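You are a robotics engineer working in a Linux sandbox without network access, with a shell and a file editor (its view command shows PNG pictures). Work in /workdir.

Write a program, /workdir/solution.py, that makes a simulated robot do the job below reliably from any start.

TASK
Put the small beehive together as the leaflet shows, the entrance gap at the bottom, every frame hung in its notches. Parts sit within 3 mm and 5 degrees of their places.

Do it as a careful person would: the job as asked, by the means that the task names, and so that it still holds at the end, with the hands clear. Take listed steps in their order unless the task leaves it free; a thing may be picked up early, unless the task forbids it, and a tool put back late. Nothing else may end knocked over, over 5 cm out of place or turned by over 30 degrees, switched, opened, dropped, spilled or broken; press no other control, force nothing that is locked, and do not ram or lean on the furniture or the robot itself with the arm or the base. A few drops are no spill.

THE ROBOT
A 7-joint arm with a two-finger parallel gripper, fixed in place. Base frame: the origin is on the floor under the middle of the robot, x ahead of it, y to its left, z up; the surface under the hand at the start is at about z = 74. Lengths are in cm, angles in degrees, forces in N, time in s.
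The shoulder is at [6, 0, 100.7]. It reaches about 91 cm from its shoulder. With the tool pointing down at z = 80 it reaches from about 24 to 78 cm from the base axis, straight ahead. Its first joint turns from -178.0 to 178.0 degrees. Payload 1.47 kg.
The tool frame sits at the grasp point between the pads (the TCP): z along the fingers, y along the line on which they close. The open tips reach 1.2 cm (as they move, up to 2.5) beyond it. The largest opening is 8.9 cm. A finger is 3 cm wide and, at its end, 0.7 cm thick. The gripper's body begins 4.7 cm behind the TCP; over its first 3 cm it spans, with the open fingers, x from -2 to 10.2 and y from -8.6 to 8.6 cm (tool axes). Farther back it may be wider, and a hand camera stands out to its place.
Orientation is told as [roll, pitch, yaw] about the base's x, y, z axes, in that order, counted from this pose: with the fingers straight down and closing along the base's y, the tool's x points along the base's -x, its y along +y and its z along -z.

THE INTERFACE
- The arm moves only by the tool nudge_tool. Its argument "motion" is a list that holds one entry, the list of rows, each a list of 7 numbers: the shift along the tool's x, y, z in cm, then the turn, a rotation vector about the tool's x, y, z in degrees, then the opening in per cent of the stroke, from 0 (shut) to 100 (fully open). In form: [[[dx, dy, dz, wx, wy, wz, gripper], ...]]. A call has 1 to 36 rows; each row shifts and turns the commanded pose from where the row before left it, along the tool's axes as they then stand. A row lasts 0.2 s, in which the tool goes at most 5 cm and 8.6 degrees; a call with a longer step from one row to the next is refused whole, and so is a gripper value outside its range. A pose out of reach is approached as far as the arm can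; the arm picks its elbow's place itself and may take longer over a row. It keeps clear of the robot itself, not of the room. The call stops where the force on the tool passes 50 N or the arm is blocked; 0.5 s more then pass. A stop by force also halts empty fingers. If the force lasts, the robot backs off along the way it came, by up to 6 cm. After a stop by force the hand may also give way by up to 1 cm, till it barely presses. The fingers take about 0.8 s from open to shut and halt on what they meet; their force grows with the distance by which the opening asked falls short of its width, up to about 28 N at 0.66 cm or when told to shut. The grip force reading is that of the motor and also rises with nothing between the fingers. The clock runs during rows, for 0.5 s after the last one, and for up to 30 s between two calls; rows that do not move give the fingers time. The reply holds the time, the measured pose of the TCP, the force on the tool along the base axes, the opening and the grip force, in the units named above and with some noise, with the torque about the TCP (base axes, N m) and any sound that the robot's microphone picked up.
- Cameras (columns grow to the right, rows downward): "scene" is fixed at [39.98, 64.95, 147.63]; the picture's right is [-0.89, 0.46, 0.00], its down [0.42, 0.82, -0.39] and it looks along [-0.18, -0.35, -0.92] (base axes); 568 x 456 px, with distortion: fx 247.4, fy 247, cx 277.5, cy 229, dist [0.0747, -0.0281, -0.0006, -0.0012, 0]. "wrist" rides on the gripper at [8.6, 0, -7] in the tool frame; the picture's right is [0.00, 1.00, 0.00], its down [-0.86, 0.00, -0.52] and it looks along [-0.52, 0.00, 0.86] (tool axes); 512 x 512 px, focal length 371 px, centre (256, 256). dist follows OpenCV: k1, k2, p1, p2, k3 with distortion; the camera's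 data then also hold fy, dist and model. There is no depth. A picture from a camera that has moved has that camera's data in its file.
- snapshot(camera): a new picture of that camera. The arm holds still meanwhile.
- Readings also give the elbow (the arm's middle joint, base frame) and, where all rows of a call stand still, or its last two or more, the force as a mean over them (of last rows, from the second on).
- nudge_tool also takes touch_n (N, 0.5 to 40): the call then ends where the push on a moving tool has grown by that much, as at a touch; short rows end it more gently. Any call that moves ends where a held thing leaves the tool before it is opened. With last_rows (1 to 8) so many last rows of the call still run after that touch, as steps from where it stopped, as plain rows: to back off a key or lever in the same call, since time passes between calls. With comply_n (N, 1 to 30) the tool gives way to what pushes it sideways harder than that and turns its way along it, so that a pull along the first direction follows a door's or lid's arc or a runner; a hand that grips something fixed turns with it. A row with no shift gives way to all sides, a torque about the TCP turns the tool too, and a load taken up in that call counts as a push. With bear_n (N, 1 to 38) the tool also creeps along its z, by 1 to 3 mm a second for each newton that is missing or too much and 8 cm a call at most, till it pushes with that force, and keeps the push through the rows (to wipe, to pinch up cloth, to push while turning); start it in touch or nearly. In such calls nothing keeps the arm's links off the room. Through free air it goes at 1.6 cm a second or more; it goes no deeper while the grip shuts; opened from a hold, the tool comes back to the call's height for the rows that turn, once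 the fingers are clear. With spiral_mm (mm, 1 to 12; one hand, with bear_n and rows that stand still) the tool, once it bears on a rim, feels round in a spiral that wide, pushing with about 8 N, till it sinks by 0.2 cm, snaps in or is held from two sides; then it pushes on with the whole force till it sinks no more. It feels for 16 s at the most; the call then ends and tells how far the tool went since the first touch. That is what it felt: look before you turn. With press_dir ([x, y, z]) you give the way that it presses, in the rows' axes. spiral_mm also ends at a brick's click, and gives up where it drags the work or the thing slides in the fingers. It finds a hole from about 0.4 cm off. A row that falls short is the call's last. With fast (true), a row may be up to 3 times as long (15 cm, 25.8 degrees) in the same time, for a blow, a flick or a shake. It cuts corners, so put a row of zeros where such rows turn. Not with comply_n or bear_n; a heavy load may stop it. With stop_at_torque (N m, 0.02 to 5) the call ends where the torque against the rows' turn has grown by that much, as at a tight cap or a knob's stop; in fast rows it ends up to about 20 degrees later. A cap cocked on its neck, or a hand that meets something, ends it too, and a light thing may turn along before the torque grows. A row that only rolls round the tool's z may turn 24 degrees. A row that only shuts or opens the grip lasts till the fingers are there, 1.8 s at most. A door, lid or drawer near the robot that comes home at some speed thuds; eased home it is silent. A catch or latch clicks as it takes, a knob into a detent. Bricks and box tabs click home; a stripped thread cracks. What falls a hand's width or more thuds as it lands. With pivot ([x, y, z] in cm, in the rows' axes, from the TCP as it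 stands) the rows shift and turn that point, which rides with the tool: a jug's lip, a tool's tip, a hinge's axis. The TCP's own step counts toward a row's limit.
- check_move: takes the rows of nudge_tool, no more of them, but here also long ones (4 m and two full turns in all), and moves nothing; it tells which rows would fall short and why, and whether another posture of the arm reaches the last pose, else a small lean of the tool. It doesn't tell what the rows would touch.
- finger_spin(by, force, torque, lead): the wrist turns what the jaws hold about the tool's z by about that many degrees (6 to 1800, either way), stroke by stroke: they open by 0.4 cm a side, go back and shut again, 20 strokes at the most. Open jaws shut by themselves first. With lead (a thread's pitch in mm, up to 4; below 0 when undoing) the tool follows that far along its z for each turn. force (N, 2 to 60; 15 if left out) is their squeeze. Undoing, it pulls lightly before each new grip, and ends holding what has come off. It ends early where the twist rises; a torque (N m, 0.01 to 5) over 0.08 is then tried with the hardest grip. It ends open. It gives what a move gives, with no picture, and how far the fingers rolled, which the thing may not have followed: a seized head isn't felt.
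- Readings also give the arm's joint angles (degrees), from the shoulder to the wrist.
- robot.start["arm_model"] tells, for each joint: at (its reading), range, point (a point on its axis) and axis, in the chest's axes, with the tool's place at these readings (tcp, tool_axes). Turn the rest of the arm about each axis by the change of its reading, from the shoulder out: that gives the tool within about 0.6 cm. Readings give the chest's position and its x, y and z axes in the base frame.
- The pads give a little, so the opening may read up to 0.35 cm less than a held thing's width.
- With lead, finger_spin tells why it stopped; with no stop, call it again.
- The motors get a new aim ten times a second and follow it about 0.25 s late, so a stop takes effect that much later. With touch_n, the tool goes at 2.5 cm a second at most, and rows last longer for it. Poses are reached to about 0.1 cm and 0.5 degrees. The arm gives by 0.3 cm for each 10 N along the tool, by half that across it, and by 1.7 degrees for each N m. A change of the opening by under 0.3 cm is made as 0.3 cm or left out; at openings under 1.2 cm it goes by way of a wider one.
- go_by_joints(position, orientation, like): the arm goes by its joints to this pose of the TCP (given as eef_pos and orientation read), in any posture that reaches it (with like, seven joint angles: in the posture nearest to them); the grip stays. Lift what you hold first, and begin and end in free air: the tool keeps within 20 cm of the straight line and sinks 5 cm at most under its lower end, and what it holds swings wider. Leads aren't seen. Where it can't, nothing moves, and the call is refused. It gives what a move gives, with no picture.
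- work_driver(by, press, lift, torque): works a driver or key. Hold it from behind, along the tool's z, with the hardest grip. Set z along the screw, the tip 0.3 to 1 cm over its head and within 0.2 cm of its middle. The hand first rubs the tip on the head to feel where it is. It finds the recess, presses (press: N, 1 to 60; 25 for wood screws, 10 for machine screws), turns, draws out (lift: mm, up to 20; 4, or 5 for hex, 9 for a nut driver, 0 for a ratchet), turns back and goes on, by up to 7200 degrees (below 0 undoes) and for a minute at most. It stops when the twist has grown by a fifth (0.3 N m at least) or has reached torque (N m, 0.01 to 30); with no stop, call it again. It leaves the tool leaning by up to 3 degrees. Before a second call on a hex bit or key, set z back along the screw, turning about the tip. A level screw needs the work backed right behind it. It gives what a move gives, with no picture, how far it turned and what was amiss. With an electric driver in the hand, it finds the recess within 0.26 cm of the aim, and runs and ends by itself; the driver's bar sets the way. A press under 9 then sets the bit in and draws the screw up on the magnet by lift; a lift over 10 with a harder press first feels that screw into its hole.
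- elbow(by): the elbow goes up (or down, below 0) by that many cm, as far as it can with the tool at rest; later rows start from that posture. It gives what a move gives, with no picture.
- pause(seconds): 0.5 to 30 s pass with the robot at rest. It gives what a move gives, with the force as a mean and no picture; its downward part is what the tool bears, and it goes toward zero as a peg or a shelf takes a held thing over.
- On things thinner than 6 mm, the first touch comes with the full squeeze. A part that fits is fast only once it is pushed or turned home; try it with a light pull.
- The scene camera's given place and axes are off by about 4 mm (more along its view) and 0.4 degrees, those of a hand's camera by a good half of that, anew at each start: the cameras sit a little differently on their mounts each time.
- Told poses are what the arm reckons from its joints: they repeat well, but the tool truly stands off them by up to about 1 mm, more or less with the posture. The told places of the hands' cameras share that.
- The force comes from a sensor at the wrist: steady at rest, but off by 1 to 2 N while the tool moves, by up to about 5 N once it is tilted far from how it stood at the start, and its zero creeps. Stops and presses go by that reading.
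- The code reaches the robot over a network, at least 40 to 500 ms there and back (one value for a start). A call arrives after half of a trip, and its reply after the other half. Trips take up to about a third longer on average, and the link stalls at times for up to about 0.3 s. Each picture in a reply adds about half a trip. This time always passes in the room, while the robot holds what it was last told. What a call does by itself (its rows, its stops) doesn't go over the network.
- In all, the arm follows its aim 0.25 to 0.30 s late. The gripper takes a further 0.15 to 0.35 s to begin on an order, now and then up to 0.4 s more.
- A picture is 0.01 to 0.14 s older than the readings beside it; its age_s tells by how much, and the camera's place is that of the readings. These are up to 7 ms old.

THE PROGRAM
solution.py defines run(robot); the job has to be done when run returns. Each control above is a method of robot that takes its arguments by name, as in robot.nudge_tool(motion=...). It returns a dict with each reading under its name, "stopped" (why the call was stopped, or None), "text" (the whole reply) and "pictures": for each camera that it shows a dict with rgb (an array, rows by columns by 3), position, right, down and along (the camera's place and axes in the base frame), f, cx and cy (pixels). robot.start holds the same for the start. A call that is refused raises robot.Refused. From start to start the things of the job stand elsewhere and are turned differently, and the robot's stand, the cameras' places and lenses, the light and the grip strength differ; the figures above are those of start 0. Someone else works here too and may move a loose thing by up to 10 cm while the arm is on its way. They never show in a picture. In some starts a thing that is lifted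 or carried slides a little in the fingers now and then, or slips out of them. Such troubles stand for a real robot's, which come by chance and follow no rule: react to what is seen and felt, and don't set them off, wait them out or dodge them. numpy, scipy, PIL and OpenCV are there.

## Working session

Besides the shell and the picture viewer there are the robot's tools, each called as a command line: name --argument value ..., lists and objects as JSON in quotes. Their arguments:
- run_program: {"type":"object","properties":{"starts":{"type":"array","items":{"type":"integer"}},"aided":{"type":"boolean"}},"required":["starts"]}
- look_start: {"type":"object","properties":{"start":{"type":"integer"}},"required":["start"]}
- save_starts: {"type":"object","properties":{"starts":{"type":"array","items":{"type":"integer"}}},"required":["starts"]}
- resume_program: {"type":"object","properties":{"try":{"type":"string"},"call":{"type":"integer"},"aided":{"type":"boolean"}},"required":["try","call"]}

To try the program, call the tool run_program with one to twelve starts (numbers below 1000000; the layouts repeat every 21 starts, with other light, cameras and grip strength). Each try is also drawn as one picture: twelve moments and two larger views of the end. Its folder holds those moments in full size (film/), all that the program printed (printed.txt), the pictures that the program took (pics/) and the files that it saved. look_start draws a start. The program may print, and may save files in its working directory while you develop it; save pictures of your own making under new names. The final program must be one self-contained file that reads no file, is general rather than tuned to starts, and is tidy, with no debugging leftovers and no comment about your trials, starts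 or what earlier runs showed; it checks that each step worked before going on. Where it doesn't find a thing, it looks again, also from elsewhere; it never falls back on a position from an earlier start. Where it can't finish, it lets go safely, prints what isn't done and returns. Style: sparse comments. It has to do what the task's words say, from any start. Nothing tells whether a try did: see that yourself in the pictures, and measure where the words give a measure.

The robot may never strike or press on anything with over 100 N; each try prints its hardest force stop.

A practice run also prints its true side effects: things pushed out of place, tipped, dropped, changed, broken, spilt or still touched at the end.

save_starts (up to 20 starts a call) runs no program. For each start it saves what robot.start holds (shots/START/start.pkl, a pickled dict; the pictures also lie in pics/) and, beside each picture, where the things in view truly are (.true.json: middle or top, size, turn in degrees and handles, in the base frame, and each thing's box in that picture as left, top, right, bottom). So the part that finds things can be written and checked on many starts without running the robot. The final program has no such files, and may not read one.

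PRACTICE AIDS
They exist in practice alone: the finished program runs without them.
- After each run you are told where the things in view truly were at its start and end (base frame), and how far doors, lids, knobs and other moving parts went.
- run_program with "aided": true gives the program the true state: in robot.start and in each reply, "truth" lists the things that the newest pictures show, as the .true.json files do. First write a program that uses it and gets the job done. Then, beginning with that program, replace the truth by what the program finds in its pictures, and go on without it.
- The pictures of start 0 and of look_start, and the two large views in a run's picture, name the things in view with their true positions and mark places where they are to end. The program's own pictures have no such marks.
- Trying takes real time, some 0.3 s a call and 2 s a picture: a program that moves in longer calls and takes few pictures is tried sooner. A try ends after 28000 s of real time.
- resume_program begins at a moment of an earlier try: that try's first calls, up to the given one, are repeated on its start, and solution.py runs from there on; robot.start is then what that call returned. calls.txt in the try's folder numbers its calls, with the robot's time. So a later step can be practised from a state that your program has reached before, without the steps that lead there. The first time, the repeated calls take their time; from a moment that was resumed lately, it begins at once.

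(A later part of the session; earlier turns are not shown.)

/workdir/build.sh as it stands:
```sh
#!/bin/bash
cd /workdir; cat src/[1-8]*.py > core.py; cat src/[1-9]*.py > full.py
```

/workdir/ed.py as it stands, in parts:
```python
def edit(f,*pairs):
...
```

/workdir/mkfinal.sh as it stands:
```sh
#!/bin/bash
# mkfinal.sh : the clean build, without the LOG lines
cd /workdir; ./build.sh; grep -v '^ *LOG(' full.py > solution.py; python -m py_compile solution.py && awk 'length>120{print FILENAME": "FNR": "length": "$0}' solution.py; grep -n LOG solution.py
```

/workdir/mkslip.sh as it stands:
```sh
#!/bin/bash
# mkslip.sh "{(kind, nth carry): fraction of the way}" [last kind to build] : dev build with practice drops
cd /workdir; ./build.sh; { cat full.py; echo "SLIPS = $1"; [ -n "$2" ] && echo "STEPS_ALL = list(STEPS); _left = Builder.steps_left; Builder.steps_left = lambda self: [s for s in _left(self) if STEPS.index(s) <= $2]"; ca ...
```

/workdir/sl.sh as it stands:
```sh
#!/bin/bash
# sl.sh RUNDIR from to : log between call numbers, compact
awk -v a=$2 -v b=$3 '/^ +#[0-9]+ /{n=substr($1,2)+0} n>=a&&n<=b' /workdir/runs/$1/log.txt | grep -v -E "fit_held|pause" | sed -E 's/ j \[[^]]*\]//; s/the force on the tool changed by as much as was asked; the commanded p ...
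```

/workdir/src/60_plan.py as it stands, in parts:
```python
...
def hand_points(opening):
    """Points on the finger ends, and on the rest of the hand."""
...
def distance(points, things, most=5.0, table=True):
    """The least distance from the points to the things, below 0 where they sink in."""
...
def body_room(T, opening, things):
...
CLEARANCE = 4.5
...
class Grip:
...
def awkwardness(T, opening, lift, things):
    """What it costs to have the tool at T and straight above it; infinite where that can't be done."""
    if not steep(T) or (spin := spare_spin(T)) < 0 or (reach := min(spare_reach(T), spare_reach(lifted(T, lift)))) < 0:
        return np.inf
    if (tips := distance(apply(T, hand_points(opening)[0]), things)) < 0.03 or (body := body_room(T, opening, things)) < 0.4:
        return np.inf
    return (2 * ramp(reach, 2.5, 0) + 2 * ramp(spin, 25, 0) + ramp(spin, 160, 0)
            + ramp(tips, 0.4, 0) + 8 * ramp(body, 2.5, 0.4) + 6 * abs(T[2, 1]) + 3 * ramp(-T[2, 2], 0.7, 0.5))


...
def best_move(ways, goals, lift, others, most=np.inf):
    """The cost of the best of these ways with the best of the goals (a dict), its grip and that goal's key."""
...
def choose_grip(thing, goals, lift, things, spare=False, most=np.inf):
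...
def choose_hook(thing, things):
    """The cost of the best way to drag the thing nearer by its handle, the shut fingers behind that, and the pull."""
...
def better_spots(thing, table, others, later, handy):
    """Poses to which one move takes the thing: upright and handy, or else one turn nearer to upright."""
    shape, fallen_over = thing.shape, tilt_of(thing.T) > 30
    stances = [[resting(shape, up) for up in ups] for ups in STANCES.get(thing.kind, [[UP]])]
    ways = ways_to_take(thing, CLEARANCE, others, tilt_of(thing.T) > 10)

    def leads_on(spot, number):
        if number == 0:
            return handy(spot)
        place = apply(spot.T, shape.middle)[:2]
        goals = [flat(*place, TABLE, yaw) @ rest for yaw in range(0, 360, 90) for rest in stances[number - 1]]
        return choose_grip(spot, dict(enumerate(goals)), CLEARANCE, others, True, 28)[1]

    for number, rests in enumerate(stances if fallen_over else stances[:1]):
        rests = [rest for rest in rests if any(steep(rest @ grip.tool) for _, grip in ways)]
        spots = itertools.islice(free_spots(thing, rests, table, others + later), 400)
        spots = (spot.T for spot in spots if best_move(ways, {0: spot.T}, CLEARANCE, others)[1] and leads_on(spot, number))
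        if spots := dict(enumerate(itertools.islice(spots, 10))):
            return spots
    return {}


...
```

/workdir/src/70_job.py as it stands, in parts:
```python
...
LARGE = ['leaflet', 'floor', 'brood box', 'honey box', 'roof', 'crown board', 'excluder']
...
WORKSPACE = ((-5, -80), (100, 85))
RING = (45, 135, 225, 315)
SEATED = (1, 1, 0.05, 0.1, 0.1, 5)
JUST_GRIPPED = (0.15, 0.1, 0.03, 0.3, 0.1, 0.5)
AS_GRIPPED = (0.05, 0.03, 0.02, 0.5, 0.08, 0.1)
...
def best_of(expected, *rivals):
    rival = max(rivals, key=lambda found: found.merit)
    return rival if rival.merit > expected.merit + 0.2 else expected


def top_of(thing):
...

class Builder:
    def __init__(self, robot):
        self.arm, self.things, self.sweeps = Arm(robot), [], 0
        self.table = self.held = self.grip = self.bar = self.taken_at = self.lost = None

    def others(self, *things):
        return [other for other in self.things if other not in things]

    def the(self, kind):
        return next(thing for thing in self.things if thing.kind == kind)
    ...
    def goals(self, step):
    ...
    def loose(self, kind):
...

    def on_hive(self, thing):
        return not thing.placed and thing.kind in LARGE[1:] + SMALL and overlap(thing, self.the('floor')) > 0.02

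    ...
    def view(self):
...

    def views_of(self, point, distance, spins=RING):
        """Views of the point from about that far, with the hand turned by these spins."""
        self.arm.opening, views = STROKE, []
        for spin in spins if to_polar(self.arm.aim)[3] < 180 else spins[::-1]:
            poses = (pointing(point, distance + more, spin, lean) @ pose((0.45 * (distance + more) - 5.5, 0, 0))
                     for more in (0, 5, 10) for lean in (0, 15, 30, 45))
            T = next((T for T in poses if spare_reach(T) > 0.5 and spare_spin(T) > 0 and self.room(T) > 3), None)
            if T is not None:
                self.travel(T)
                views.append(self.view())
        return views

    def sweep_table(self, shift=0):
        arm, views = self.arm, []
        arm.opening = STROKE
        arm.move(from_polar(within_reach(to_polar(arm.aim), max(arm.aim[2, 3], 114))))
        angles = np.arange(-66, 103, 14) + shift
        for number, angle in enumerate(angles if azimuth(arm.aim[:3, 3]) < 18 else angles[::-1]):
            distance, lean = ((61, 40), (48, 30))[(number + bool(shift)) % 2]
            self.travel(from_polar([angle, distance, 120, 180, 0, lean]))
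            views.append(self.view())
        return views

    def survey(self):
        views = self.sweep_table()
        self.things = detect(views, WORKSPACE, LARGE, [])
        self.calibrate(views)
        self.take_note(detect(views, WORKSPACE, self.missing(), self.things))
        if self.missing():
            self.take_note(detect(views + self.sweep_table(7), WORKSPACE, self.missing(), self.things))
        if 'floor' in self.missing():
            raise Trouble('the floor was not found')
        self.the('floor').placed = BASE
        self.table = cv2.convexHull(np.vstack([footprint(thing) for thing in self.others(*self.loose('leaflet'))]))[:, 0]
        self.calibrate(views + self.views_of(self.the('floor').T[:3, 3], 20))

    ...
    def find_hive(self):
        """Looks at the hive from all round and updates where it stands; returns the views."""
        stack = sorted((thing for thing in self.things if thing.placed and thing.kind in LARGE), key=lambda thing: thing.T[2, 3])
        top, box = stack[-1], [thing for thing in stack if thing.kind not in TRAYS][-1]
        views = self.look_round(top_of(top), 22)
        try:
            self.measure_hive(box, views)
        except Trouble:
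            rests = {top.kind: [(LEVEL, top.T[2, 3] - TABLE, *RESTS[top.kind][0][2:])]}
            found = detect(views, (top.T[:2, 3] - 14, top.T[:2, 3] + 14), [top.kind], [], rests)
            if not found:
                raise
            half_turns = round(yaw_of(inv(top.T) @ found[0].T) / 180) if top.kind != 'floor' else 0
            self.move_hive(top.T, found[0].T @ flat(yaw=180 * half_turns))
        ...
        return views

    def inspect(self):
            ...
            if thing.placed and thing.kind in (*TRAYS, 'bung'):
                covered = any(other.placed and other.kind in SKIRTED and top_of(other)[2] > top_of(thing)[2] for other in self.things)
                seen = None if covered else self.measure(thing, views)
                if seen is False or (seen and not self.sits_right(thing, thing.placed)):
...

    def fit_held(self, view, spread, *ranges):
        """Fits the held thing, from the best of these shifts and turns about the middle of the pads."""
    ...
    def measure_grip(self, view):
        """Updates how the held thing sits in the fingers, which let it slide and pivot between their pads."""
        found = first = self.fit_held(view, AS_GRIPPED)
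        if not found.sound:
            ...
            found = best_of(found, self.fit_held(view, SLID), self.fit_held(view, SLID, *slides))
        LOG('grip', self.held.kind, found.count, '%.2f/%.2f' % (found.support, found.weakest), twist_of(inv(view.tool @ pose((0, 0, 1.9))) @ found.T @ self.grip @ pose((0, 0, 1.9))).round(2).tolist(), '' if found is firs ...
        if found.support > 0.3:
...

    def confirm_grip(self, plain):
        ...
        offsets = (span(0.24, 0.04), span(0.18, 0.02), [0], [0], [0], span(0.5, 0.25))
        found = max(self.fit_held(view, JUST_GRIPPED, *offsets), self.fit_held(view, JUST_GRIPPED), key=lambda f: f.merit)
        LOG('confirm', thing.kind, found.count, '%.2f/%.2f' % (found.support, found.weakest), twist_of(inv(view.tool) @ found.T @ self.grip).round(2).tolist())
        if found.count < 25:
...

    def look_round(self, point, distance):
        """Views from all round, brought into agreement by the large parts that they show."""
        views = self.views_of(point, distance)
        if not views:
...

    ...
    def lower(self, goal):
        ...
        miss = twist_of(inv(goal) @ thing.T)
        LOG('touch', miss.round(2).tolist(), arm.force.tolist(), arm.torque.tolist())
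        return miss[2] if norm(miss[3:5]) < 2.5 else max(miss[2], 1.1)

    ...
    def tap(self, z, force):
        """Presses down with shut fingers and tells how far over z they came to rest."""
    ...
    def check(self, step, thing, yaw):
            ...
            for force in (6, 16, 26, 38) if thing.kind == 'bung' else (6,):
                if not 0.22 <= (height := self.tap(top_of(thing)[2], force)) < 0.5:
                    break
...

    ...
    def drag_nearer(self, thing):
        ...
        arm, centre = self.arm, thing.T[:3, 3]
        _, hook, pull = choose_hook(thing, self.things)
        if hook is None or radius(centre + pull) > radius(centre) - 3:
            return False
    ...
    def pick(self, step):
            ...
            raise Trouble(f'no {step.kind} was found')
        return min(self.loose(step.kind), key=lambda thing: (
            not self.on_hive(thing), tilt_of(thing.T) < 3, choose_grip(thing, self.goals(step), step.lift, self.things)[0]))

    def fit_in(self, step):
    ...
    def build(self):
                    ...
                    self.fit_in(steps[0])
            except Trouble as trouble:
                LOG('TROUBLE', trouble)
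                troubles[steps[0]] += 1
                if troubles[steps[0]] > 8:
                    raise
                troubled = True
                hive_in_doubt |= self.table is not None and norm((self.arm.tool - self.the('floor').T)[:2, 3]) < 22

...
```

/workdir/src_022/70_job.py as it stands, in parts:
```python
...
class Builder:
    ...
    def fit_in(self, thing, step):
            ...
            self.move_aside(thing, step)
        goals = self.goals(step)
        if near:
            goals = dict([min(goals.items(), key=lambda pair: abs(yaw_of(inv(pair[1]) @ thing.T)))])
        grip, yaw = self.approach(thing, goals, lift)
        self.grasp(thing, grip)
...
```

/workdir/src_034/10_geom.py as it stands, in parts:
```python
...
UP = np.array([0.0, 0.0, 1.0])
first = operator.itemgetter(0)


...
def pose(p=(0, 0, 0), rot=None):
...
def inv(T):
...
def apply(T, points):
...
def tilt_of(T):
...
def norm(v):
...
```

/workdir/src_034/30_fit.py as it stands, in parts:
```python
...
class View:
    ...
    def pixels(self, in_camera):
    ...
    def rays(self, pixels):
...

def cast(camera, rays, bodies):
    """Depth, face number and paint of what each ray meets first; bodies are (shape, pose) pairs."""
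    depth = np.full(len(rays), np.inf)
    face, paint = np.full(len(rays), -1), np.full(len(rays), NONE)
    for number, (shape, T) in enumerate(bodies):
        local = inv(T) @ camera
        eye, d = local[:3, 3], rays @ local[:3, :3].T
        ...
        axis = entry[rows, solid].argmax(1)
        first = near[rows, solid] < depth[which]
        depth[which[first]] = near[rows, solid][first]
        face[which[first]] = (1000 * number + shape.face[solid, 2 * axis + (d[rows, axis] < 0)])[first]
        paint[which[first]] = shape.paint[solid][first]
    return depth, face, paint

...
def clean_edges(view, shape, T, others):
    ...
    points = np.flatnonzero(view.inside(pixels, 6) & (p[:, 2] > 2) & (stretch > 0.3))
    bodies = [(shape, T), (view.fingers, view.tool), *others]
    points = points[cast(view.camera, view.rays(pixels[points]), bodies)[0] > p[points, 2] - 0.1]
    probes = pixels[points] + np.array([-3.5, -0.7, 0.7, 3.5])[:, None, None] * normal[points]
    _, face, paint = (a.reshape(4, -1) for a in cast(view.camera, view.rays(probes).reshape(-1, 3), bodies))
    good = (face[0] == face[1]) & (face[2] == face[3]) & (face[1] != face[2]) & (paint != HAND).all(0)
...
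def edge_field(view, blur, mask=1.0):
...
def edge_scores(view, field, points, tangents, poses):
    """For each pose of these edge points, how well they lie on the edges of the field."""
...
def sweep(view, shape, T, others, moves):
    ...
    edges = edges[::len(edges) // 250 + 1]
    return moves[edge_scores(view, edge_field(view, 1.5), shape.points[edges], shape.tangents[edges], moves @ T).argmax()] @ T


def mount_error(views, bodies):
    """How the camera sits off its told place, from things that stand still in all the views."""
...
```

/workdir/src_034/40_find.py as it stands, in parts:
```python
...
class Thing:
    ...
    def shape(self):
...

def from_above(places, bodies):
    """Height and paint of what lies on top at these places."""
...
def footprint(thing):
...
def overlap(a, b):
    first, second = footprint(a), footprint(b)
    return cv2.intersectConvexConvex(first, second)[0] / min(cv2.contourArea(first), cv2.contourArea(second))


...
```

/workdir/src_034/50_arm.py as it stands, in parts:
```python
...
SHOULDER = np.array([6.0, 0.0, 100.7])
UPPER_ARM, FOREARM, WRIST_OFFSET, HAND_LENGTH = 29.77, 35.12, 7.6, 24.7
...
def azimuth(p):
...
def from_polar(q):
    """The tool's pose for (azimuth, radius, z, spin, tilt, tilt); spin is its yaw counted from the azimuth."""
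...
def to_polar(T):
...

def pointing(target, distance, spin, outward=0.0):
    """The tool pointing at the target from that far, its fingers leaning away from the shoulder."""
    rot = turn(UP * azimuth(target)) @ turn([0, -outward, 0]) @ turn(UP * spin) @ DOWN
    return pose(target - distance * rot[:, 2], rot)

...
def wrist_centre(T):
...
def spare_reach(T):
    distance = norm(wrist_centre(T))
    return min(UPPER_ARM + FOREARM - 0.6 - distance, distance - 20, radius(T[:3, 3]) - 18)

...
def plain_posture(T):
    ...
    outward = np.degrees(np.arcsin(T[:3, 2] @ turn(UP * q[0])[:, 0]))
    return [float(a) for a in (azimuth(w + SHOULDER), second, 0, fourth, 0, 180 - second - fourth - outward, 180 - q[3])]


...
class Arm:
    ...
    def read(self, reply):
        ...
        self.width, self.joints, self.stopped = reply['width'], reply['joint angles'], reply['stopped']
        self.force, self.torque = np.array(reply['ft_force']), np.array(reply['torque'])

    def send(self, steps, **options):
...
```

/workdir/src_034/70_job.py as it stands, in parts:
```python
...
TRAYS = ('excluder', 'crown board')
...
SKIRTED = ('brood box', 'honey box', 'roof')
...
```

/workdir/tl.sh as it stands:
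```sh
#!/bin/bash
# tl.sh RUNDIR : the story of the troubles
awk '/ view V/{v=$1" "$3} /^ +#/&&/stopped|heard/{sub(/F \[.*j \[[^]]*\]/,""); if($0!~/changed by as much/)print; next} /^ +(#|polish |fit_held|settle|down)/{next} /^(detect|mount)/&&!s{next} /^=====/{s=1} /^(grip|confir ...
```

```bash
cd /workdir; cat > /tmp/e3.py <<'EOF'
from ed import edit, between
edit('src/30_fit.py',
 ('''def cast(camera, rays, bodies):
    """Depth, face number and paint of what each ray meets first; bodies are (shape, pose) pairs."""''',
  '''def cast(camera, rays, scene):
    """Depth, face number and paint of what each ray meets first; a scene is a list of (shape, pose) pairs."""'''),
 ("enumerate(bodies):\n        local = inv(T) @ camera", "enumerate(scene):\n        local = inv(T) @ camera"),
 ("""        first = near[rows, solid] < depth[which]
        depth[which[first]] = near[rows, solid][first]
        face[which[first]] = (1000 * number + shape.face[solid, 2 * axis + (d[rows, axis] < 0)])[first]
        paint[which[first]] = shape.paint[solid][first]
""", """        front = near[rows, solid] < depth[which]
        depth[which[front]] = near[rows, solid][front]
        face[which[front]] = (1000 * number + shape.face[solid, 2 * axis + (d[rows, axis] < 0)])[front]
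        paint[which[front]] = shape.paint[solid][front]
"""),
 ("    bodies = [(shape, T), (view.fingers, view.tool), *others]\n", "    scene = [(shape, T), (view.fingers, view.tool), *others]\n"),
 ("view.rays(pixels[points]), bodies)", "view.rays(pixels[points]), scene)"),
 ("reshape(-1, 3), bodies))", "reshape(-1, 3), scene))"),
 ("""    return moves[edge_scores(view, edge_field(view, 1.5), shape.points[edges], shape.tangents[edges], moves @ T).argmax()] @ T
""", """    scores = edge_scores(view, edge_field(view, 1.5), shape.points[edges], shape.tangents[edges], moves @ T)
    return moves[scores.argmax()] @ T
"""))
s = open('src/30_fit.py').read(); i = s.index('def mount_error'); open('src/30_fit.py', 'w').write(s[:i] + s[i:].replace('bodies', 'scene'))
edit('src/40_find.py',
 ("def from_above(places, bodies):", "def from_above(places, scene):"), ("rays, bodies)", "rays, scene)"),
 ("""    first, second = footprint(a), footprint(b)
    return cv2.intersectConvexConvex(first, second)[0] / min(cv2.contourArea(first), cv2.contourArea(second))
""", """    prints = footprint(a), footprint(b)
    return cv2.intersectConvexConvex(*prints)[0] / min(map(cv2.contourArea, prints))
"""))
edit('src/50_arm.py',
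 ("def pointing(target, distance, spin", "def pointing(target, away, spin"), ("target - distance * rot", "target - away * rot"),
 ("""    distance = norm(wrist_centre(T))
    return min(UPPER_ARM + FOREARM - 0.6 - distance, distance - 20,""", """    stretch = norm(wrist_centre(T))
    return min(UPPER_ARM + FOREARM - 0.6 - stretch, stretch - 20,"""),
 ("""    return [float(a) for a in (azimuth(w + SHOULDER), second, 0, fourth, 0, 180 - second - fourth - outward, 180 - q[3])]
""", """    return np.r_[azimuth(w + SHOULDER), second, 0, fourth, 0, 180 - second - fourth - outward, 180 - q[3]].tolist()
"""),
 ("        self.force, self.torque = np.array(reply['ft_force']), np.array(reply['torque'])\n", ""))
edit('src/60_plan.py',
 ("""    if (tips := distance(apply(T, hand_points(opening)[0]), things)) < 0.03 or (body := body_room(T, opening, things)) < 0.4:
""", """    tips = distance(apply(T, hand_points(opening)[0]), things)
    if tips < 0.03 or (body := body_room(T, opening, things)) < 0.4:
"""),
 ("""        spots = (spot.T for spot in spots if best_move(ways, {0: spot.T}, CLEARANCE, others)[1] and leads_on(spot, number))
""", """        spots = (spot for spot in spots if best_move(ways, {0: spot.T}, CLEARANCE, others)[1])
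        spots = (spot.T for spot in spots if leads_on(spot, number))
"""))
edit('src/70_job.py',
 ("def views_of(self, point, distance, spins=RING):\n        \"\"\"Views of the point from about that far, with the hand turned by these spins.\"\"\"",
  "def views_of(self, point, away):\n        \"\"\"Views of the point from about that far, from all round.\"\"\""),
 ("for spin in spins if to_polar(self.arm.aim)[3] < 180 else spins[::-1]:", "for spin in sorted((45, 135, 225, 315), reverse=bool(to_polar(self.arm.aim)[3] > 180)):"),
 ("RING = (45, 135, 225, 315)\n", ""),
 ("pointing(point, distance + more, spin, lean) @ pose((0.45 * (distance + more) - 5.5, 0, 0))", "pointing(point, away + more, spin, lean) @ pose((0.45 * (away + more) - 5.5, 0, 0))"),
 ("distance, lean = ((61, 40)", "out, lean = ((61, 40)"), ("from_polar([angle, distance, 120", "from_polar([angle, out, 120"),
 ("def look_round(self, point, distance):", "def look_round(self, point, away):"), ("self.views_of(point, distance)", "self.views_of(point, away)"),
 ("""        self.table = cv2.convexHull(np.vstack([footprint(thing) for thing in self.others(*self.loose('leaflet'))]))[:, 0]
""", """        corners = np.vstack([footprint(thing) for thing in self.things if thing.kind != 'leaflet'])
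        self.table = cv2.convexHull(corners)[:, 0]
"""),
 ("""        stack = sorted((thing for thing in self.things if thing.placed and thing.kind in LARGE), key=lambda thing: thing.T[2, 3])
        top, box = stack[-1], [thing for thing in stack if thing.kind not in TRAYS][-1]
""", """        top, box = self.uppermost(LARGE), self.uppermost(('floor', *SKIRTED))
"""),
 ("""    def on_hive(self, thing):
""", """    def uppermost(self, kinds):
        return max((thing for thing in self.things if thing.placed and thing.kind in kinds), key=height_of)

    def on_hive(self, thing):
"""),
 ("""class Builder:
""", """def height_of(thing):
    return top_of(thing)[2]


class Builder:
"""),
 ("""                covered = any(other.placed and other.kind in SKIRTED and top_of(other)[2] > top_of(thing)[2] for other in self.things)
""", """                covered = height_of(self.uppermost(('floor', *SKIRTED))) > height_of(thing)
"""),
 ("self.tap(top_of(thing)[2], force)", "self.tap(height_of(thing), force)"),
 ("found = first = self.fit_held(view, AS_GRIPPED)", "found = self.fit_held(view, AS_GRIPPED)"),
 (", '' if found is first else 'SLID')", ")"),
 ("""        found = max(self.fit_held(view, JUST_GRIPPED, *offsets), self.fit_held(view, JUST_GRIPPED), key=lambda f: f.merit)
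""", """        found = max(self.fit_held(view, JUST_GRIPPED, *offsets), self.fit_held(view, JUST_GRIPPED), key=merit_of)
"""),
 ("max(rivals, key=lambda found: found.merit)", "max(rivals, key=merit_of)"),
 (", arm.force.tolist(), arm.torque.tolist())", ")"),
 ("""        return min(self.loose(step.kind), key=lambda thing: (
            not self.on_hive(thing), tilt_of(thing.T) < 3, choose_grip(thing, self.goals(step), step.lift, self.things)[0]))
""", """        goals = self.goals(step)
        return min(self.loose(step.kind), key=lambda thing: (
            not self.on_hive(thing), tilt_of(thing.T) < 3, choose_grip(thing, goals, step.lift, self.things)[0]))
"""),
 ("""        _, hook, pull = choose_hook(thing, self.things)
        if hook is None or radius""", """        _, hook, pull = choose_hook(thing, self.things)
        if hook is None or tilt_of(thing.T) > 20 or radius"""),
 ("""                LOG('TROUBLE', trouble)
                troubles[steps[0]] += 1
                if troubles[steps[0]] > 8:
                    raise
""", """                LOG('TROUBLE', trouble)
                troubles[steps[0]] += 1
                if troubles[steps[0]] > 8:
                    raise
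                print(f'Looking again, since {trouble}.')
"""))
edit('src/10_geom.py', ("first = operator.itemgetter(0)\n", "first, merit_of = operator.itemgetter(0), operator.attrgetter('merit')\n"))
edit('src/90_run.py', ("    except Trouble as trouble:\n", "    except (Trouble, ValueError, cv2.error, robot.Refused) as trouble:\n"))
EOF
PYTHONPATH=. python /tmp/e3.py; ./mkfinal.sh; python lint.py; wc solution.py
```

```text
unused top: []
unused attrs: set()
 1911 11225 89756 solution.py
```

```bash
cd /workdir; ./mkslip.sh "{'p':0.6,('roof',1):'r',('crown board',1):'r',('excluder',1):'r'}"; python -m py_compile solution.py
```

```text
(no output)
```

run_program --starts '[3,4,8,9,10,11,12,13]'

```text
start 3: the program ran to its end; ended at 1859 s after 1077 calls; force stops 0; side effects: none; picture: runs/035_start3/film.png
truly, at the start (base frame, cm): hive floor middle [46.5, -11.7, 76.0], turned -93.0 degrees; entrance block middle [32.3, -16.3, 75.4], turned -103.0 degrees; brood box middle [59.5, 9.5, 79.6], turned -90.0 degrees; deep frame middle [40.3, 18.8, 79.2], turned -96.0 degrees; deep frame middle [39.9, 15.4, 79.2], turned -96.0 degrees; deep frame middle [39.5, 12.1, 79.2], turned -96.0 degrees; deep frame middle [39.2, 8.7, 79.2], turned -96.0 degrees; deep frame middle [38.8, 5.3, 79.2], turned -96.0 degrees; queen excluder middle [42.4, 34.7, 74.5], turned 61.0 degrees; honey box middle [58.4, -35.9, 78.2], turned -89.0 degrees; shallow frame middle [41.7, -31.0, 77.4], turned -109.0 degrees; shallow frame middle [40.6, -34.2, 77.4], turned -109.0 degrees; shallow frame middle [39.4, -37.5, 77.4], turned -109.0 degrees; shallow frame middle [38.3, -40.7, 77.4], turned -109.0 degrees; shallow frame middle [37.2, -43.9, 77.4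], turned -109.0 degrees; crown board middle [39.6, -61.4, 74.5], turned -87.0 degrees
truly, at the end (base frame, cm): hive floor middle [46.6, -11.7, 76.0], turned -93.0 degrees; brood box middle [48.1, -11.7, 82.4], turned 87.0 degrees; honey box middle [48.1, -11.7, 91.3], turned -93.0 degrees; shallow frame middle [48.4, -5.7, 92.5], turned -93.0 degrees; shallow frame middle [48.3, -8.7, 92.5], turned -93.0 degrees; shallow frame middle [48.1, -11.7, 92.5], turned -93.0 degrees; shallow frame middle [48.0, -14.7, 92.5], turned -93.0 degrees; shallow frame middle [47.8, -17.6, 92.5], turned -93.0 degrees; crown board middle [33.2, -19.5, 81.3], turned -40.0 degrees; cork bung middle [63.4, 28.4, 75.0], turned -2.0 degrees; hive roof middle [60.0, -59.1, 77.0], turned -85.0 degrees
Looking again, since the way was cut short (practice slip).
Looking again, since the way was cut short (practice slip).
Looking again, since no crown board was found.
Looking again, since no crown board was found.
Looking again, since no crown board was found.
Looking again, since no crown board was found.
Looking again, since no crown board was found.
Looking again, since no crown board was found.
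Looking again, since no crown board was found.
Stopped: no crown board was found. Not put in place: crown board, bung, roof

start 4: the program ran to its end; ended at 1865 s after 1005 calls; force stops 0; side effects: none; picture: runs/035_start4/film.png
truly, at the start (base frame, cm): hive floor middle [49.8, 36.5, 76.0], turned -42.0 degrees; entrance block middle [32.7, 23.5, 75.4], turned -47.0 degrees; brood box middle [38.4, 58.4, 79.6], turned -129.0 degrees; deep frame middle [19.6, 50.2, 79.2], turned -47.0 degrees; deep frame middle [21.9, 47.8, 79.2], turned -47.0 degrees; deep frame middle [24.3, 45.3, 79.2], turned -47.0 degrees; deep frame middle [26.6, 42.8, 79.2], turned -47.0 degrees; deep frame middle [28.9, 40.3, 79.2], turned -47.0 degrees; queen excluder middle [7.4, 65.5, 74.5], turned -44.0 degrees; honey box middle [73.2, 26.8, 78.2], turned -49.0 degrees; shallow frame middle [53.4, 17.2, 77.4], turned -36.0 degrees; shallow frame middle [56.1, 15.2, 77.4], turned -36.0 degrees; shallow frame middle [58.9, 13.2, 77.4], turned -36.0 degrees; shallow frame middle [61.6, 11.2, 77.4], turned -36.0 degrees; shallow frame middle [64.4, 9.2, 77.4], turned -36.0 degrees; crown board middle [72.5, -2.5, 74.5], turned -45.0 degrees
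truly, at the end (base frame, cm): brood box middle [50.9, 37.8, 82.4], turned 138.0 degrees; honey box middle [50.9, 37.8, 91.3], turned -42.0 degrees; crown board middle [50.9, 37.8, 96.1], turned -42.0 degrees; cork bung middle [50.9, 37.8, 96.6], turned 51.0 degrees; hive roof middle [78.7, 26.4, 77.0], turned 153.0 degrees; frame holder middle [58.8, 13.2, 75.1], turned -36.0 degrees; leaflet middle [76.4, 57.6, 87.3], turned -44.0 degrees
Looking again, since the way was cut short (practice slip).
Looking again, since the way was cut short (practice slip).
Looking again, since the fingers missed the roof.
Looking again, since the fingers missed the roof.
Looking again, since the fingers missed the roof.
Looking again, since the fingers missed the roof.
Looking again, since the fingers missed the roof.
Looking again, since the fingers missed the roof.
Looking again, since the fingers missed the roof.
Stopped: the fingers missed the roof. Not put in place: roof

start 8: the program ran to its end; ended at 1445 s after 793 calls; force stops 0; side effects: none; picture: runs/035_start8/film.png
truly, at the start (base frame, cm): hive floor middle [61.1, -8.3, 76.0], turned 27.0 degrees; entrance block middle [42.6, -15.5, 75.4], turned -114.0 degrees; brood box middle [61.9, 18.2, 79.6], turned 170.0 degrees; deep frame middle [39.5, 13.4, 79.2], turned -88.0 degrees; deep frame middle [39.6, 10.0, 79.2], turned -88.0 degrees; deep frame middle [39.8, 6.6, 79.2], turned -88.0 degrees; deep frame middle [39.9, 3.2, 79.2], turned -88.0 degrees; deep frame middle [40.0, -0.2, 79.2], turned -88.0 degrees; queen excluder middle [39.3, 32.4, 74.5], turned 103.0 degrees; honey box middle [56.4, -33.0, 78.2], turned -91.0 degrees; shallow frame middle [38.8, -29.1, 77.4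], turned -90.0 degrees; shallow frame middle [38.8, -32.5, 77.4], turned -90.0 degrees; shallow frame middle [38.8, -35.9, 77.4], turned -90.0 degrees; shallow frame middle [38.7, -39.3, 77.4], turned -90.0 degrees; shallow frame middle [38.7, -42.7, 77.4], turned -90.0 degrees; crown board middle [42.3, -57.8, 74.5], turned -62.0 degrees
truly, at the end (base frame, cm): hive floor middle [61.3, -8.6, 76.0], turned 26.0 degrees; brood box middle [60.7, -7.3, 82.4], turned -154.0 degrees; honey box middle [60.6, -7.3, 91.3], turned 26.0 degrees; hive roof middle [60.6, -7.2, 97.7], turned 26.0 degrees; leaflet middle [85.2, -21.8, 87.3], turned -91.0 degrees
Looking again, since the way was cut short (practice slip).
Looking again, since the way was cut short (stopped in row 3: the held thing left the tool; the commanded pose is now the measured one).
Looking again, since the excluder is not where it was.
The hive is put together.

start 9: the program ran to its end; ended at 1428 s after 782 calls; force stops 0; side effects: none; picture: runs/035_start9/film.png
truly, at the start (base frame, cm): hive floor middle [51.6, 24.0, 76.0], turned -44.0 degrees; entrance block middle [36.2, 15.2, 75.4], turned 107.0 degrees; brood box middle [42.2, 50.1, 79.6], turned -25.0 degrees; deep frame middle [22.6, 38.1, 79.2], turned -48.0 degrees; deep frame middle [24.9, 35.6, 79.2], turned -48.0 degrees; deep frame middle [27.2, 33.0, 79.2], turned -48.0 degrees; deep frame middle [29.5, 30.5, 79.2], turned -48.0 degrees; deep frame middle [31.7, 28.0, 79.2], turned -48.0 degrees; queen excluder middle [10.7, 53.8, 74.5], turned 72.0 degrees; honey box middle [74.7, 16.2, 78.2], turned -44.0 degrees; shallow frame middle [58.1, 8.3, 77.4], turned -53.0 degrees; shallow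 frame middle [60.2, 5.6, 77.4], turned -53.0 degrees; shallow frame middle [62.2, 2.9, 77.4], turned -53.0 degrees; shallow frame middle [64.2, 0.2, 77.4], turned -53.0 degrees; shallow frame middle [66.3, -2.6, 77.4], turned -53.0 degrees; crown board middle [75.0, -18.1, 74.5], turned 131.0 degrees
truly, at the end (base frame, cm): hive floor middle [51.6, 24.0, 76.0], turned -44.0 degrees; brood box middle [52.7, 25.2, 82.4], turned -44.0 degrees; honey box middle [52.7, 25.3, 91.3], turned -44.0 degrees; shallow frame middle [48.4, 29.5, 92.5], turned -44.0 degrees; shallow frame middle [50.5, 27.4, 92.5], turned -44.0 degrees; shallow frame middle [52.7, 25.3, 92.5], turned -44.0 degrees; shallow frame middle [54.8, 23.3, 92.5], turned -44.0 degrees; shallow frame middle [57.0, 21.1, 92.5], turned -44.0 degrees; crown board middle [66.0, 9.2, 76.0], turned -40.0 degrees; cork bung middle [23.7, 66.6, 75.0], turned -100.0 degrees; hive roof middle [90.2, 1.9, 77.0], turned 38.0 degrees; frame holder middle [62.2, 2.9, 75.1], turned -53.0 degrees
Looking again, since the way was cut short (practice slip).
Looking again, since the fingers did not get down beside the crown board.
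Looking again, since the fingers did not get down beside the crown board.
Looking again, since the fingers did not get down beside the crown board.
Looking again, since the fingers did not get down beside the crown board.
Looking again, since the fingers did not get down beside the crown board.
Looking again, since the fingers did not get down beside the crown board.
Looking again, since the fingers did not get down beside the crown board.
Stopped: the fingers did not get down beside the crown board. Not put in place: crown board, bung, roof

start 10: the program ran to its end; ended at 1566 s after 775 calls; force stops 0; side effects: none; picture: runs/035_start10/film.png
truly, at the start (base frame, cm): hive floor middle [44.3, -22.3, 76.0], turned -8.0 degrees; entrance block middle [59.7, -25.0, 75.4], turned -85.0 degrees; brood box middle [58.0, 5.6, 79.6], turned 110.0 degrees; deep frame middle [34.3, 5.8, 79.2], turned -71.0 degrees; deep frame middle [35.4, 2.5, 79.2], turned -71.0 degrees; deep frame middle [36.5, -0.7, 79.2], turned -71.0 degrees; deep frame middle [37.6, -3.9, 79.2], turned -71.0 degrees; deep frame middle [38.7, -7.1, 79.2], turned -71.0 degrees; queen excluder middle [35.1, 21.4, 74.5], turned 90.0 degrees; honey box middle [53.4, -46.5, 78.2], turned -83.0 degrees; shallow frame middle [32.4, -37.7, 77.4], turned -76.0 degrees; shallow frame middle [33.1, -41.0, 77.4], turned -76.0 degrees; shallow frame middle [33.9, -44.3, 77.4], turned -76.0 degrees; shallow frame middle [34.7, -47.6, 77.4], turned -76.0 degrees; shallow frame middle [35.5, -50.9, 77.4], turned -76.0 degrees; crown board middle [35.1, -69.6, 74.5], turned -177.0 degrees
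truly, at the end (base frame, cm): hive floor middle [44.3, -22.2, 76.0], turned -8.0 degrees; brood box middle [44.5, -20.7, 82.4], turned 172.0 degrees; honey box middle [44.5, -20.6, 91.3], turned -8.0 degrees; hive roof middle [44.5, -20.7, 97.7], turned -8.0 degrees; frame holder middle [36.5, -0.7, 75.1], turned -71.0 degrees
Looking again, since the way was cut short (practice slip).
Looking again, since the way was cut short (practice slip).
The hive is put together.

start 11: the program ran to its end; ended at 1349 s after 688 calls; force stops 0; side effects: none; picture: runs/035_start11/film.png
truly, at the start (base frame, cm): hive floor middle [51.6, -10.1, 76.0], turned -88.0 degrees; entrance block middle [36.5, -12.4, 75.4], turned 68.0 degrees; brood box middle [60.8, 15.0, 79.6], turned 167.0 degrees; deep frame middle [39.5, 16.3, 79.2], turned -90.0 degrees; deep frame middle [39.5, 12.9, 79.2], turned -90.0 degrees; deep frame middle [39.5, 9.5, 79.2], turned -90.0 degrees; deep frame middle [39.5, 6.1, 79.2], turned -90.0 degrees; deep frame middle [39.5, 2.7, 79.2], turned -90.0 degrees; queen excluder middle [40.0, 30.7, 74.5], turned -89.0 degrees; honey box middle [59.5, -32.2, 78.2], turned -90.0 degrees; shallow frame middle [40.1, -30.2, 77.4], turned -96.0 degrees; shallow frame middle [39.7, -33.6, 77.4], turned -96.0 degrees; shallow frame middle [39.4, -37.0, 77.4], turned -96.0 degrees; shallow frame middle [39.0, -40.3, 77.4], turned -96.0 degrees; shallow frame middle [38.6, -43.7, 77.4], turned -96.0 degrees; crown board middle [41.6, -58.3, 74.5], turned -25.0 degrees
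truly, at the end (base frame, cm): hive floor middle [51.7, -10.1, 76.0], turned -88.0 degrees; brood box middle [53.3, -10.0, 82.4], turned 92.0 degrees; honey box middle [53.3, -9.9, 91.3], turned -88.0 degrees; hive roof middle [53.4, -9.9, 97.7], turned -88.0 degrees; leaflet middle [83.4, -19.2, 87.3], turned -85.0 degrees
Looking again, since the way was cut short (practice slip).
The hive is put together.

start 12: the program ran to its end; ended at 1436 s after 832 calls; force stops 0; side effects: none; picture: runs/035_start12/film.png
truly, at the start (base frame, cm): hive floor middle [63.0, -6.4, 76.0], turned 110.0 degrees; entrance block middle [41.1, -8.7, 75.4], turned -57.0 degrees; brood box middle [78.7, 27.0, 79.6], turned 41.0 degrees; deep frame middle [38.5, 18.0, 79.2], turned -73.0 degrees; deep frame middle [39.4, 14.8, 79.2], turned -73.0 degrees; deep frame middle [40.4, 11.5, 79.2], turned -73.0 degrees; deep frame middle [41.4, 8.3, 79.2], turned -73.0 degrees; deep frame middle [42.4, 5.0, 79.2], turned -73.0 degrees; queen excluder middle [35.9, 38.4, 74.5], turned 95.0 degrees; honey box middle [59.5, -30.5, 78.2], turned -90.0 degrees; shallow frame middle [39.2, -19.8, 77.4], turned -95.0 degrees; shallow frame middle [38.9, -23.2, 77.4], turned -95.0 degrees; shallow frame middle [38.6, -26.6, 77.4], turned -95.0 degrees; shallow frame middle [38.3, -29.9, 77.4], turned -95.0 degrees; shallow frame middle [38.0, -33.3, 77.4], turned -95.0 degrees; crown board middle [40.0, -47.3, 74.5], turned -90.0 degrees
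truly, at the end (base frame, cm): hive floor middle [63.1, -6.4, 76.0], turned 110.0 degrees; brood box middle [61.7, -7.0, 82.4], turned 110.0 degrees; honey box middle [61.8, -7.0, 91.3], turned -70.0 degrees; shallow frame middle [63.8, -12.6, 92.5], turned -70.0 degrees; shallow frame middle [60.7, -4.2, 92.5], turned -70.0 degrees; shallow frame middle [59.8, -1.3, 92.5], turned -70.0 degrees; shallow frame middle [62.8, -9.8, 92.5], turned -70.0 degrees; shallow frame middle [61.8, -7.0, 92.5], turned -70.0 degrees; crown board middle [54.2, -36.4, 76.6], turned 57.0 degrees; cork bung middle [61.4, 41.7, 75.0], turned 142.0 degrees; hive roof middle [63.3, -54.2, 77.0], turned -32.0 degrees; frame holder middle [38.6, -26.5, 75.1], turned -95.0 degrees
Looking again, since the brood box did not come up.
Looking again, since the way was cut short (None).
Looking again, since the way was cut short (practice slip).
Looking again, since the way was cut short (practice slip).
Looking again, since the fingers did not get down beside the crown board.
Looking again, since the fingers did not get down beside the crown board.
Looking again, since the fingers did not get down beside the crown board.
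Looking again, since the fingers did not get down beside the crown board.
Looking again, since the fingers did not get down beside the crown board.
Looking again, since the fingers did not get down beside the crown board.
Looking again, since the fingers did not get down beside the crown board.
Stopped: the fingers did not get down beside the crown board. Not put in place: crown board, bung, roof

start 13: the program ran to its end; ended at 1404 s after 859 calls; force stops 0; side effects: none; picture: runs/035_start13/film.png
truly, at the start (base frame, cm): hive floor middle [55.5, 23.0, 76.0], turned -45.0 degrees; entrance block middle [42.9, 11.1, 75.4], turned -13.0 degrees; brood box middle [45.9, 42.8, 79.6], turned 135.0 degrees; deep frame middle [25.2, 33.1, 79.2], turned -42.0 degrees; deep frame middle [27.7, 30.8, 79.2], turned -42.0 degrees; deep frame middle [30.2, 28.5, 79.2], turned -42.0 degrees; deep frame middle [32.8, 26.2, 79.2], turned -42.0 degrees; deep frame middle [35.3, 23.9, 79.2], turned -42.0 degrees; queen excluder middle [17.9, 51.0, 74.5], turned 156.0 degrees; honey box middle [78.7, 15.2, 78.2], turned -45.0 degrees; shallow frame middle [58.9, 6.8, 77.4], turned -38.0 degrees; shallow frame middle [61.5, 4.7, 77.4], turned -38.0 degrees; shallow frame middle [64.2, 2.6, 77.4], turned -38.0 degrees; shallow frame middle [66.9, 0.5, 77.4], turned -38.0 degrees; shallow frame middle [69.5, -1.6, 77.4], turned -38.0 degrees; crown board middle [80.4, -16.5, 74.5], turned -37.0 degrees
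truly, at the end (base frame, cm): hive floor middle [55.6, 23.0, 76.0], turned -45.0 degrees; brood box middle [56.6, 24.2, 82.4], turned -45.0 degrees; honey box middle [56.6, 24.2, 91.3], turned -45.0 degrees; hive roof middle [56.6, 24.3, 97.7], turned -45.0 degrees; frame holder middle [64.1, 2.6, 75.1], turned -39.0 degrees; leaflet middle [87.4, 37.3, 87.3], turned -50.0 degrees
Looking again, since the way was cut short (practice slip).
Looking again, since the way was cut short (practice slip).
The hive is put together.
```

```bash
cd /workdir; ./mkfinal.sh; for s in 3 4 9 12; do echo "## $s"; ./tl.sh 035_start$s 125 | awk '/DROPPED/{n=0; buf=""} {n++; if(n<12) buf=buf"\n"$0} END{print buf}'; done
```

```text
## 3

[#548 V103] DROPPED crown board [ 44.  -20.3 104.1]
[#570 V107] polished crown board 0.0 0.23/0.20 [ 50.82 -20.54  96.33] [-0.081 -0.011  0.997]
[#570 V107] polished crown board 0.0 0.61/0.58 [ 33.49 -19.25  83.31] [ 0.024 -0.937 -0.348]
[#586 V111] ===== crown board (0, 0, 21.6)
[#646 V124] polished crown board 0.0 0.22/0.15 [38.99 66.99 78.97] [0.058 0.882 0.467]
[#646 V124] TROUBLE no crown board was found
[#646 V124] ===== crown board (0, 0, 21.6)
[#706 V137] polished crown board 0.0 0.44/0.29 [36.55 68.1  79.07] [0.048 0.929 0.368]
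[#706 V137] TROUBLE no crown board was found
[#706 V137] ===== crown board (0, 0, 21.6)
[#768 V150] polished crown board 0.0 0.95/0.94 [ 33.11 -19.54  81.27] [-0.003  0.951 -0.31 ]
## 4

[#672 V122] DROPPED roof [ 56.3  33.3 108.9]
[#694 V126] polished roof 0.0 0.21/0.12 [56.49 33.3  99.75] [0.019 0.063 0.998]
[#694 V126] polished roof 11.11 0.96/0.95 [79.89 28.45 76.85] [ 0.004 -0.001 -1.   ]
[#710 V130] measure bung sup 0.06 weak 0.05 n 478 col 0.74 [0.24, -0.12, -0.0, 0.0, -0.0, -0.0] [50.99, 37.56, 95.6]
[#710 V130] inspect rejects bung [0.0, 0.0, 0.0, 0.0, 0.0, -0.0]
[#710 V130] measure crown board sup 0.38 weak 0.36 n 1442 col 0.73 [0.03, -0.09, 0.03, 0.03, -0.0, -0.24] [50.86, 37.72, 95.6
[#710 V130] inspect rejects crown board [-0.02, 0.06, 0.0, 0.0, 0.0, 0.27]
[#710 V130] ===== crown board (0, 0, 21.6)
[#736 V136] touch [-0.02, -0.01, -0.0, 0.13, -0.07, 0.02]
[#742 V137] check crown board [0.0, -0.01, -0.03, -0.01, -0.03, 0.03] ok
[#742 V137] ===== bung (0, 0, 21.6)
## 9

[#531 V097] DROPPED crown board [ 57.3  10.8 104. ]
[#554 V101] polished crown board 0.0 0.21/0.17 [62.2  15.61 96.15] [0.003 0.067 0.998]
[#554 V101] polished crown board 9.45 0.83/0.82 [65.95  9.2  76.06] [-0.007  0.186  0.983]
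[#570 V105] ===== crown board (0, 0, 21.6)
[#574 V106] TROUBLE the fingers did not get down beside the crown board
[#597 V110] polished crown board 9.86 0.84/0.79 [65.96  9.19 76.02] [-0.014  0.187  0.982]
[#597 V110] ===== crown board (0, 0, 21.6)
[#602 V111] TROUBLE the fingers did not get down beside the crown board
[#626 V115] polished crown board 9.75 0.84/0.80 [66.    9.18 75.99] [-0.007  0.186  0.982]
[#626 V115] ===== crown board (0, 0, 21.6)
[#631 V116] TROUBLE the fingers did not get down beside the crown board
## 12

[#578 V106] DROPPED crown board [ 52.8 -21.  103.9]
[#601 V110] polished crown board 0.0 0.15/0.15 [ 59.6  -19.21  96.09] [0.005 0.019 1.   ]
[#601 V110] polished crown board 11.26 0.88/0.85 [ 54.66 -36.5   76.69] [ 0.003 -0.291  0.957]
[#619 V114] ===== crown board (0, 0, 21.6)
[#623 V115] TROUBLE the fingers did not get down beside the crown board
[#647 V119] polished crown board 10.19 0.83/0.81 [ 54.57 -36.45  76.71] [-0.001 -0.287  0.958]
[#647 V119] ===== crown board (0, 0, 21.6)
[#652 V120] TROUBLE the fingers did not get down beside the crown board
[#676 V124] polished crown board 11.31 0.85/0.84 [ 54.55 -36.46  76.71] [-0.001 -0.289  0.957]
[#676 V124] ===== crown board (0, 0, 21.6)
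[#681 V125] TROUBLE the fingers did not get down beside the crown board
```

```bash
cd /workdir; ./sl.sh 035_start4 694 730 170 | grep -v "polish \|settle" | head -40; echo; ./tl.sh 035_start4 130 | tail -12; grep -n -B8 "fingers missed the roof" runs/035_start4/log.txt | head -12 | cut -c1-190
```

```text
#694 view V126
polished roof 0.0 0.21/0.12 [56.49 33.3  99.75] [0.019 0.063 0.998]
polished roof 11.11 0.96/0.95 [79.89 28.45 76.85] [ 0.004 -0.001 -1.   ]
#695 3 1242.4 [42.34, 34.66, 123.64] [10.5, -10.6, -5.9] F [0.1, -0.6, 0.0] [0.1, -0.01, 0.03] w 8.89 0.1 
#696 2 1243.5 [42.36, 34.58, 117.18] [10.6, -10.6, -5.9] F [-0.3, -0.8, 0.3] [0.11, -0.05, 0.03] w 8.89 0.1 
#698 view V127
#699 14 1248.7 [46.92, 38.52, 118.76] [10.7, 10.4, -93.9] F [-0.3, -1.1, -0.1] [0.15, -0.05, 0.03] w 8.89 0.0 
#700 1 1249.7 [46.9, 38.5, 118.74] [10.7, 10.4, -93.9] F [0.0, -0.8, -0.1] [0.11, -0.03, 0.03] w 8.89 0.1 ['mean force: [0.02, -0.83, -0.15]']
#702 view V128
#703 14 1254.8 [50.88, 33.7, 118.79] [-10.8, 10.5, 174.0] F [-0.1, -0.5, -0.3] [0.08, -0.03, 0.02] w 8.89 0.0 
#704 1 1255.8 [50.89, 33.72, 118.74] [-10.7, 10.5, 174.2] F [-0.1, -0.5, -0.2] [0.08, -0.04, 0.02] w 8.89 0.1 ['mean force: [-0.09, -0.53, -0.22]']
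#706 view V129
#707 14 1260.9 [46.37, 29.8, 118.74] [-10.4, -10.8, 85.8] F [0.1, -0.9, -0.2] [0.13, -0.01, 0.04] w 8.89 0.1 
#708 1 1261.9 [46.37, 29.82, 117.16] [-10.6, -10.8, 86.0] F [0.5, -1.0, -0.1] [0.13, 0.02, 0.05] w 8.89 0.0 
#710 view V130
measure honey box sup 0.77 weak 0.68 n 513 col 0.85 [0.0, 0.09, -0.01, -0.01, -0.0, 0.11] [50.87, 37.75, 87.09]
measure bung sup 0.06 weak 0.05 n 478 col 0.74 [0.24, -0.12, -0.0, 0.0, -0.0, -0.0] [50.99, 37.56, 95.6]
inspect rejects bung [0.0, 0.0, 0.0, 0.0, 0.0, -0.0]
measure crown board sup 0.38 weak 0.36 n 1442 col 0.73 [0.03, -0.09, 0.03, 0.03, -0.0, -0.24] [50.86, 37.72, 95.63]
inspect rejects crown board [-0.02, 0.06, 0.0, 0.0, 0.0, 0.27]
===== crown board (0, 0, 21.6)
plan crown board 1.0 0.68 1.2 [-8.6, 0.0, 2.9, -0.0, -0.0, -90.0] [49.0, 58.0, 99.0, 180.0, 0.0, 0.0]
#711 21 1272.4 [43.53, 42.44, 117.14] [-0.1, 0.0, -131.8] F [-0.1, -0.4, -0.1] [0.06, -0.03, 0.02] w 3.04 0.2 
#712 go_by  1273.7 [43.53, 42.41, 117.16] [-0.1, 0.0, -131.8] F [0.2, -0.6, -0.1] [0.1, 0.01, 0.01] w 3.04 0.2 
#713 2 1275.0 [44.42, 43.5, 109.4] [-0.1, -0.1, -131.8] F [0.0, -0.6, 0.0] [0.1, -0.01, 0.01] w 3.04 0.0 
#715 view V131
measure crown board sup 0.75 weak 0.67 n 233 col 0.96 [-1.35, -0.45, -0.03, 0.01, 0.01, 10.61] [49.59, 38.37, 95.57]
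plan crown board 0.9 0.68 1.2 [0.0, -6.9, 2.9, 0.0, 0.0, 180.0] [39.0, 52.0, 98.0, 110.0, -0.0, -0.0]
#716 12 1280.3 [46.04, 32.4, 109.42] [-0.1, -0.1, 149.0] F [0.0, -0.6, 0.0] [0.1, -0.02, 0.01] w 3.04 0.0 
#717 1 1281.3 [46.05, 32.43, 109.46] [-0.2, -0.1, 149.1] F [-0.1, -0.6, -0.1] [0.09, -0.03, 0.01] w 3.04 0.1 
#719 view V132
measure crown board sup 0.80 weak 0.80 n 315 col 0.91 [-1.48, -0.04, 0.02, 0.01, -0.04, 0.04] [48.3, 39.09, 95.59]
plan crown board 1.0 0.68 1.2 [0.0, -6.9, 2.9, 0.0, 0.0, 180.0] [41.0, 51.0, 98.0, 108.0, -0.0, 0.0]
#720 2 1284.6 [44.72, 33.19, 109.47] [-0.2, 0.0, 149.1] F [0.2, -0.5, 0.0] [0.09, 0.02, 0.01] w 3.04 0.1 
#721 1 1285.6 [44.75, 33.17, 109.45] [-0.2, -0.1, 149.1] F [0.2, -0.5, 0.1] [0.09, 0.01, 0.01] w 3.04 0.0 ['mean force: [0.19, -0.51, 0.04]']
#723 view V133
measure crown board sup 0.81 weak 0.79 n 341 col 0.54 [0.02, 0.0, -0.0, 0.0, -0.04, -0.02] [48.32, 39.09, 95.59]
#724 3 1291.4 [44.77, 33.17, 100.75] [-0.1, -0.1, 149.1] F [0.0, -0.7, 0.1] [0.12, -0.01, 0.02] w 3.04 0.1 
#725 2 1292.5 [44.8, 33.19, 99.77] [-0.1, -0.1, 149.1] F [0.1, -0.5, 0.3] [0.08, 0.0, 0.01] w 3.04 0.1 
#726 7 1294.7 [44.72, 33.17, 98.51] [-0.1, -0.1, 149.1] F [0.1, -0.8, 0.1] [0.13, 0.0, 0.01] w 3.04 0.1 

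[#932 V168] TROUBLE the fingers missed the roof
[#959 V172] polished roof 10.21 0.84/0.81 [79.   27.01 77.04] [ 0. -0. -1.]
[#959 V172] ===== roof (0, 0, 20.7)
[#959 V172] aside roof 10 [[0.0, 0.0, -1.0]]
[#959 V172] plan roof 10.5 3.0 0.47 [0.2, -7.9, 0.2, -178.5, -0.0, -23.5] [16.0, 72.0, 80.0, 136.0, 0.0, 15.0]
[#964 V173] TROUBLE the fingers missed the roof
[#992 V177] polished roof 8.25 0.79/0.77 [78.84 26.72 77.06] [-0.  0. -1.]
[#992 V177] ===== roof (0, 0, 20.7)
[#992 V177] aside roof 1 [[1.0, 0.0, 0.0]]
[#992 V177] plan roof 37.0 3.0 0.47 [-5.3, -7.9, 0.2, -166.3, -0.0, -68.9] [13.0, 76.0, 80.0, 140.0, -0.0, 45.0]
[#997 V178] TROUBLE the fingers missed the roof
[#997 V178] cpu 211
1390-measure roof sup 0.60 weak 0.56 n 265 col 0.81 [-0.07, 0.05, -0.07, -0.0, 0.03, 0.08] [79.99, 28.46, 79.92]
1391-   #778 nudge 3 1382.4 [75.82, 21.65, 84.27] [0.0, 14.8, 150.0] F [0.0, -0.7, 0.2] [0.1, -0.02, 0.03] w 2.49 0.0 j [24, 55, -8, 58, -6, 58, 53] 
1392-   #779 nudge 2 1383.6 [75.84, 21.7, 83.24] [0.1, 14.8, 150.0] F [0.1, -0.5, 0.1] [0.08, -0.01, 0.02] w 2.49 0.0 j [24, 56, -8, 59, -6, 56, 54] 
1393-   settle [0.7] [-0.04, 0.04, 0.06] [0.0, -0.1, 0.1]
1394-   #780 nudge 18 1388.0 [75.81, 21.74, 79.65] [0.1, 14.8, 150.0] F [0.7, -0.2, 0.2] [0.1, -0.01, 0.01] w 2.53 0.0 j [24, 58, -8, 60, -6, 53, 54] 
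1395-   down -0.05 None
1396-   #781 nudge 1 1389.3 [75.93, 21.95, 80.09] [-0.8, 14.9, 149.9] F [-0.4, 0.6, 4.2] [0.35, -0.16, 0.02] w 1.85 27.7 j [24, 58, -8, 60, -6, 52, 54] ['mean force: [0.09, 0.42, 2.43]']
1397-   #782 nudge 1 1391.1 [75.93, 21.95, 80.07] [-0.8, 14.9, 149.9] F [0.1, -0.5, 0.0] [0.07, -0.01, 0.01] w 2.44 0.1 j [24, 58, -8, 61, -6, 52, 54] ['mean force: [0.16, -0.32, 0.33]']
1398:TROUBLE the fingers missed the roof
--
1456-measure roof sup 0.60 weak 0.59 n 267 col 0.82 [0.04, -0.01, -0.18, -0.03, 0.08, -0.04] [79.72, 28.2, 80.2]
1457-   #808 nudge 3 1448.7 [75.62, 21.46, 84.55] [0.0, 14.9, 150.2] F [0.0, -0.7, -0.2] [0.1, -0.03, 0.04] w 2.44 0.0 j [24, 54, -7, 60, -7, 57, 54] 
```

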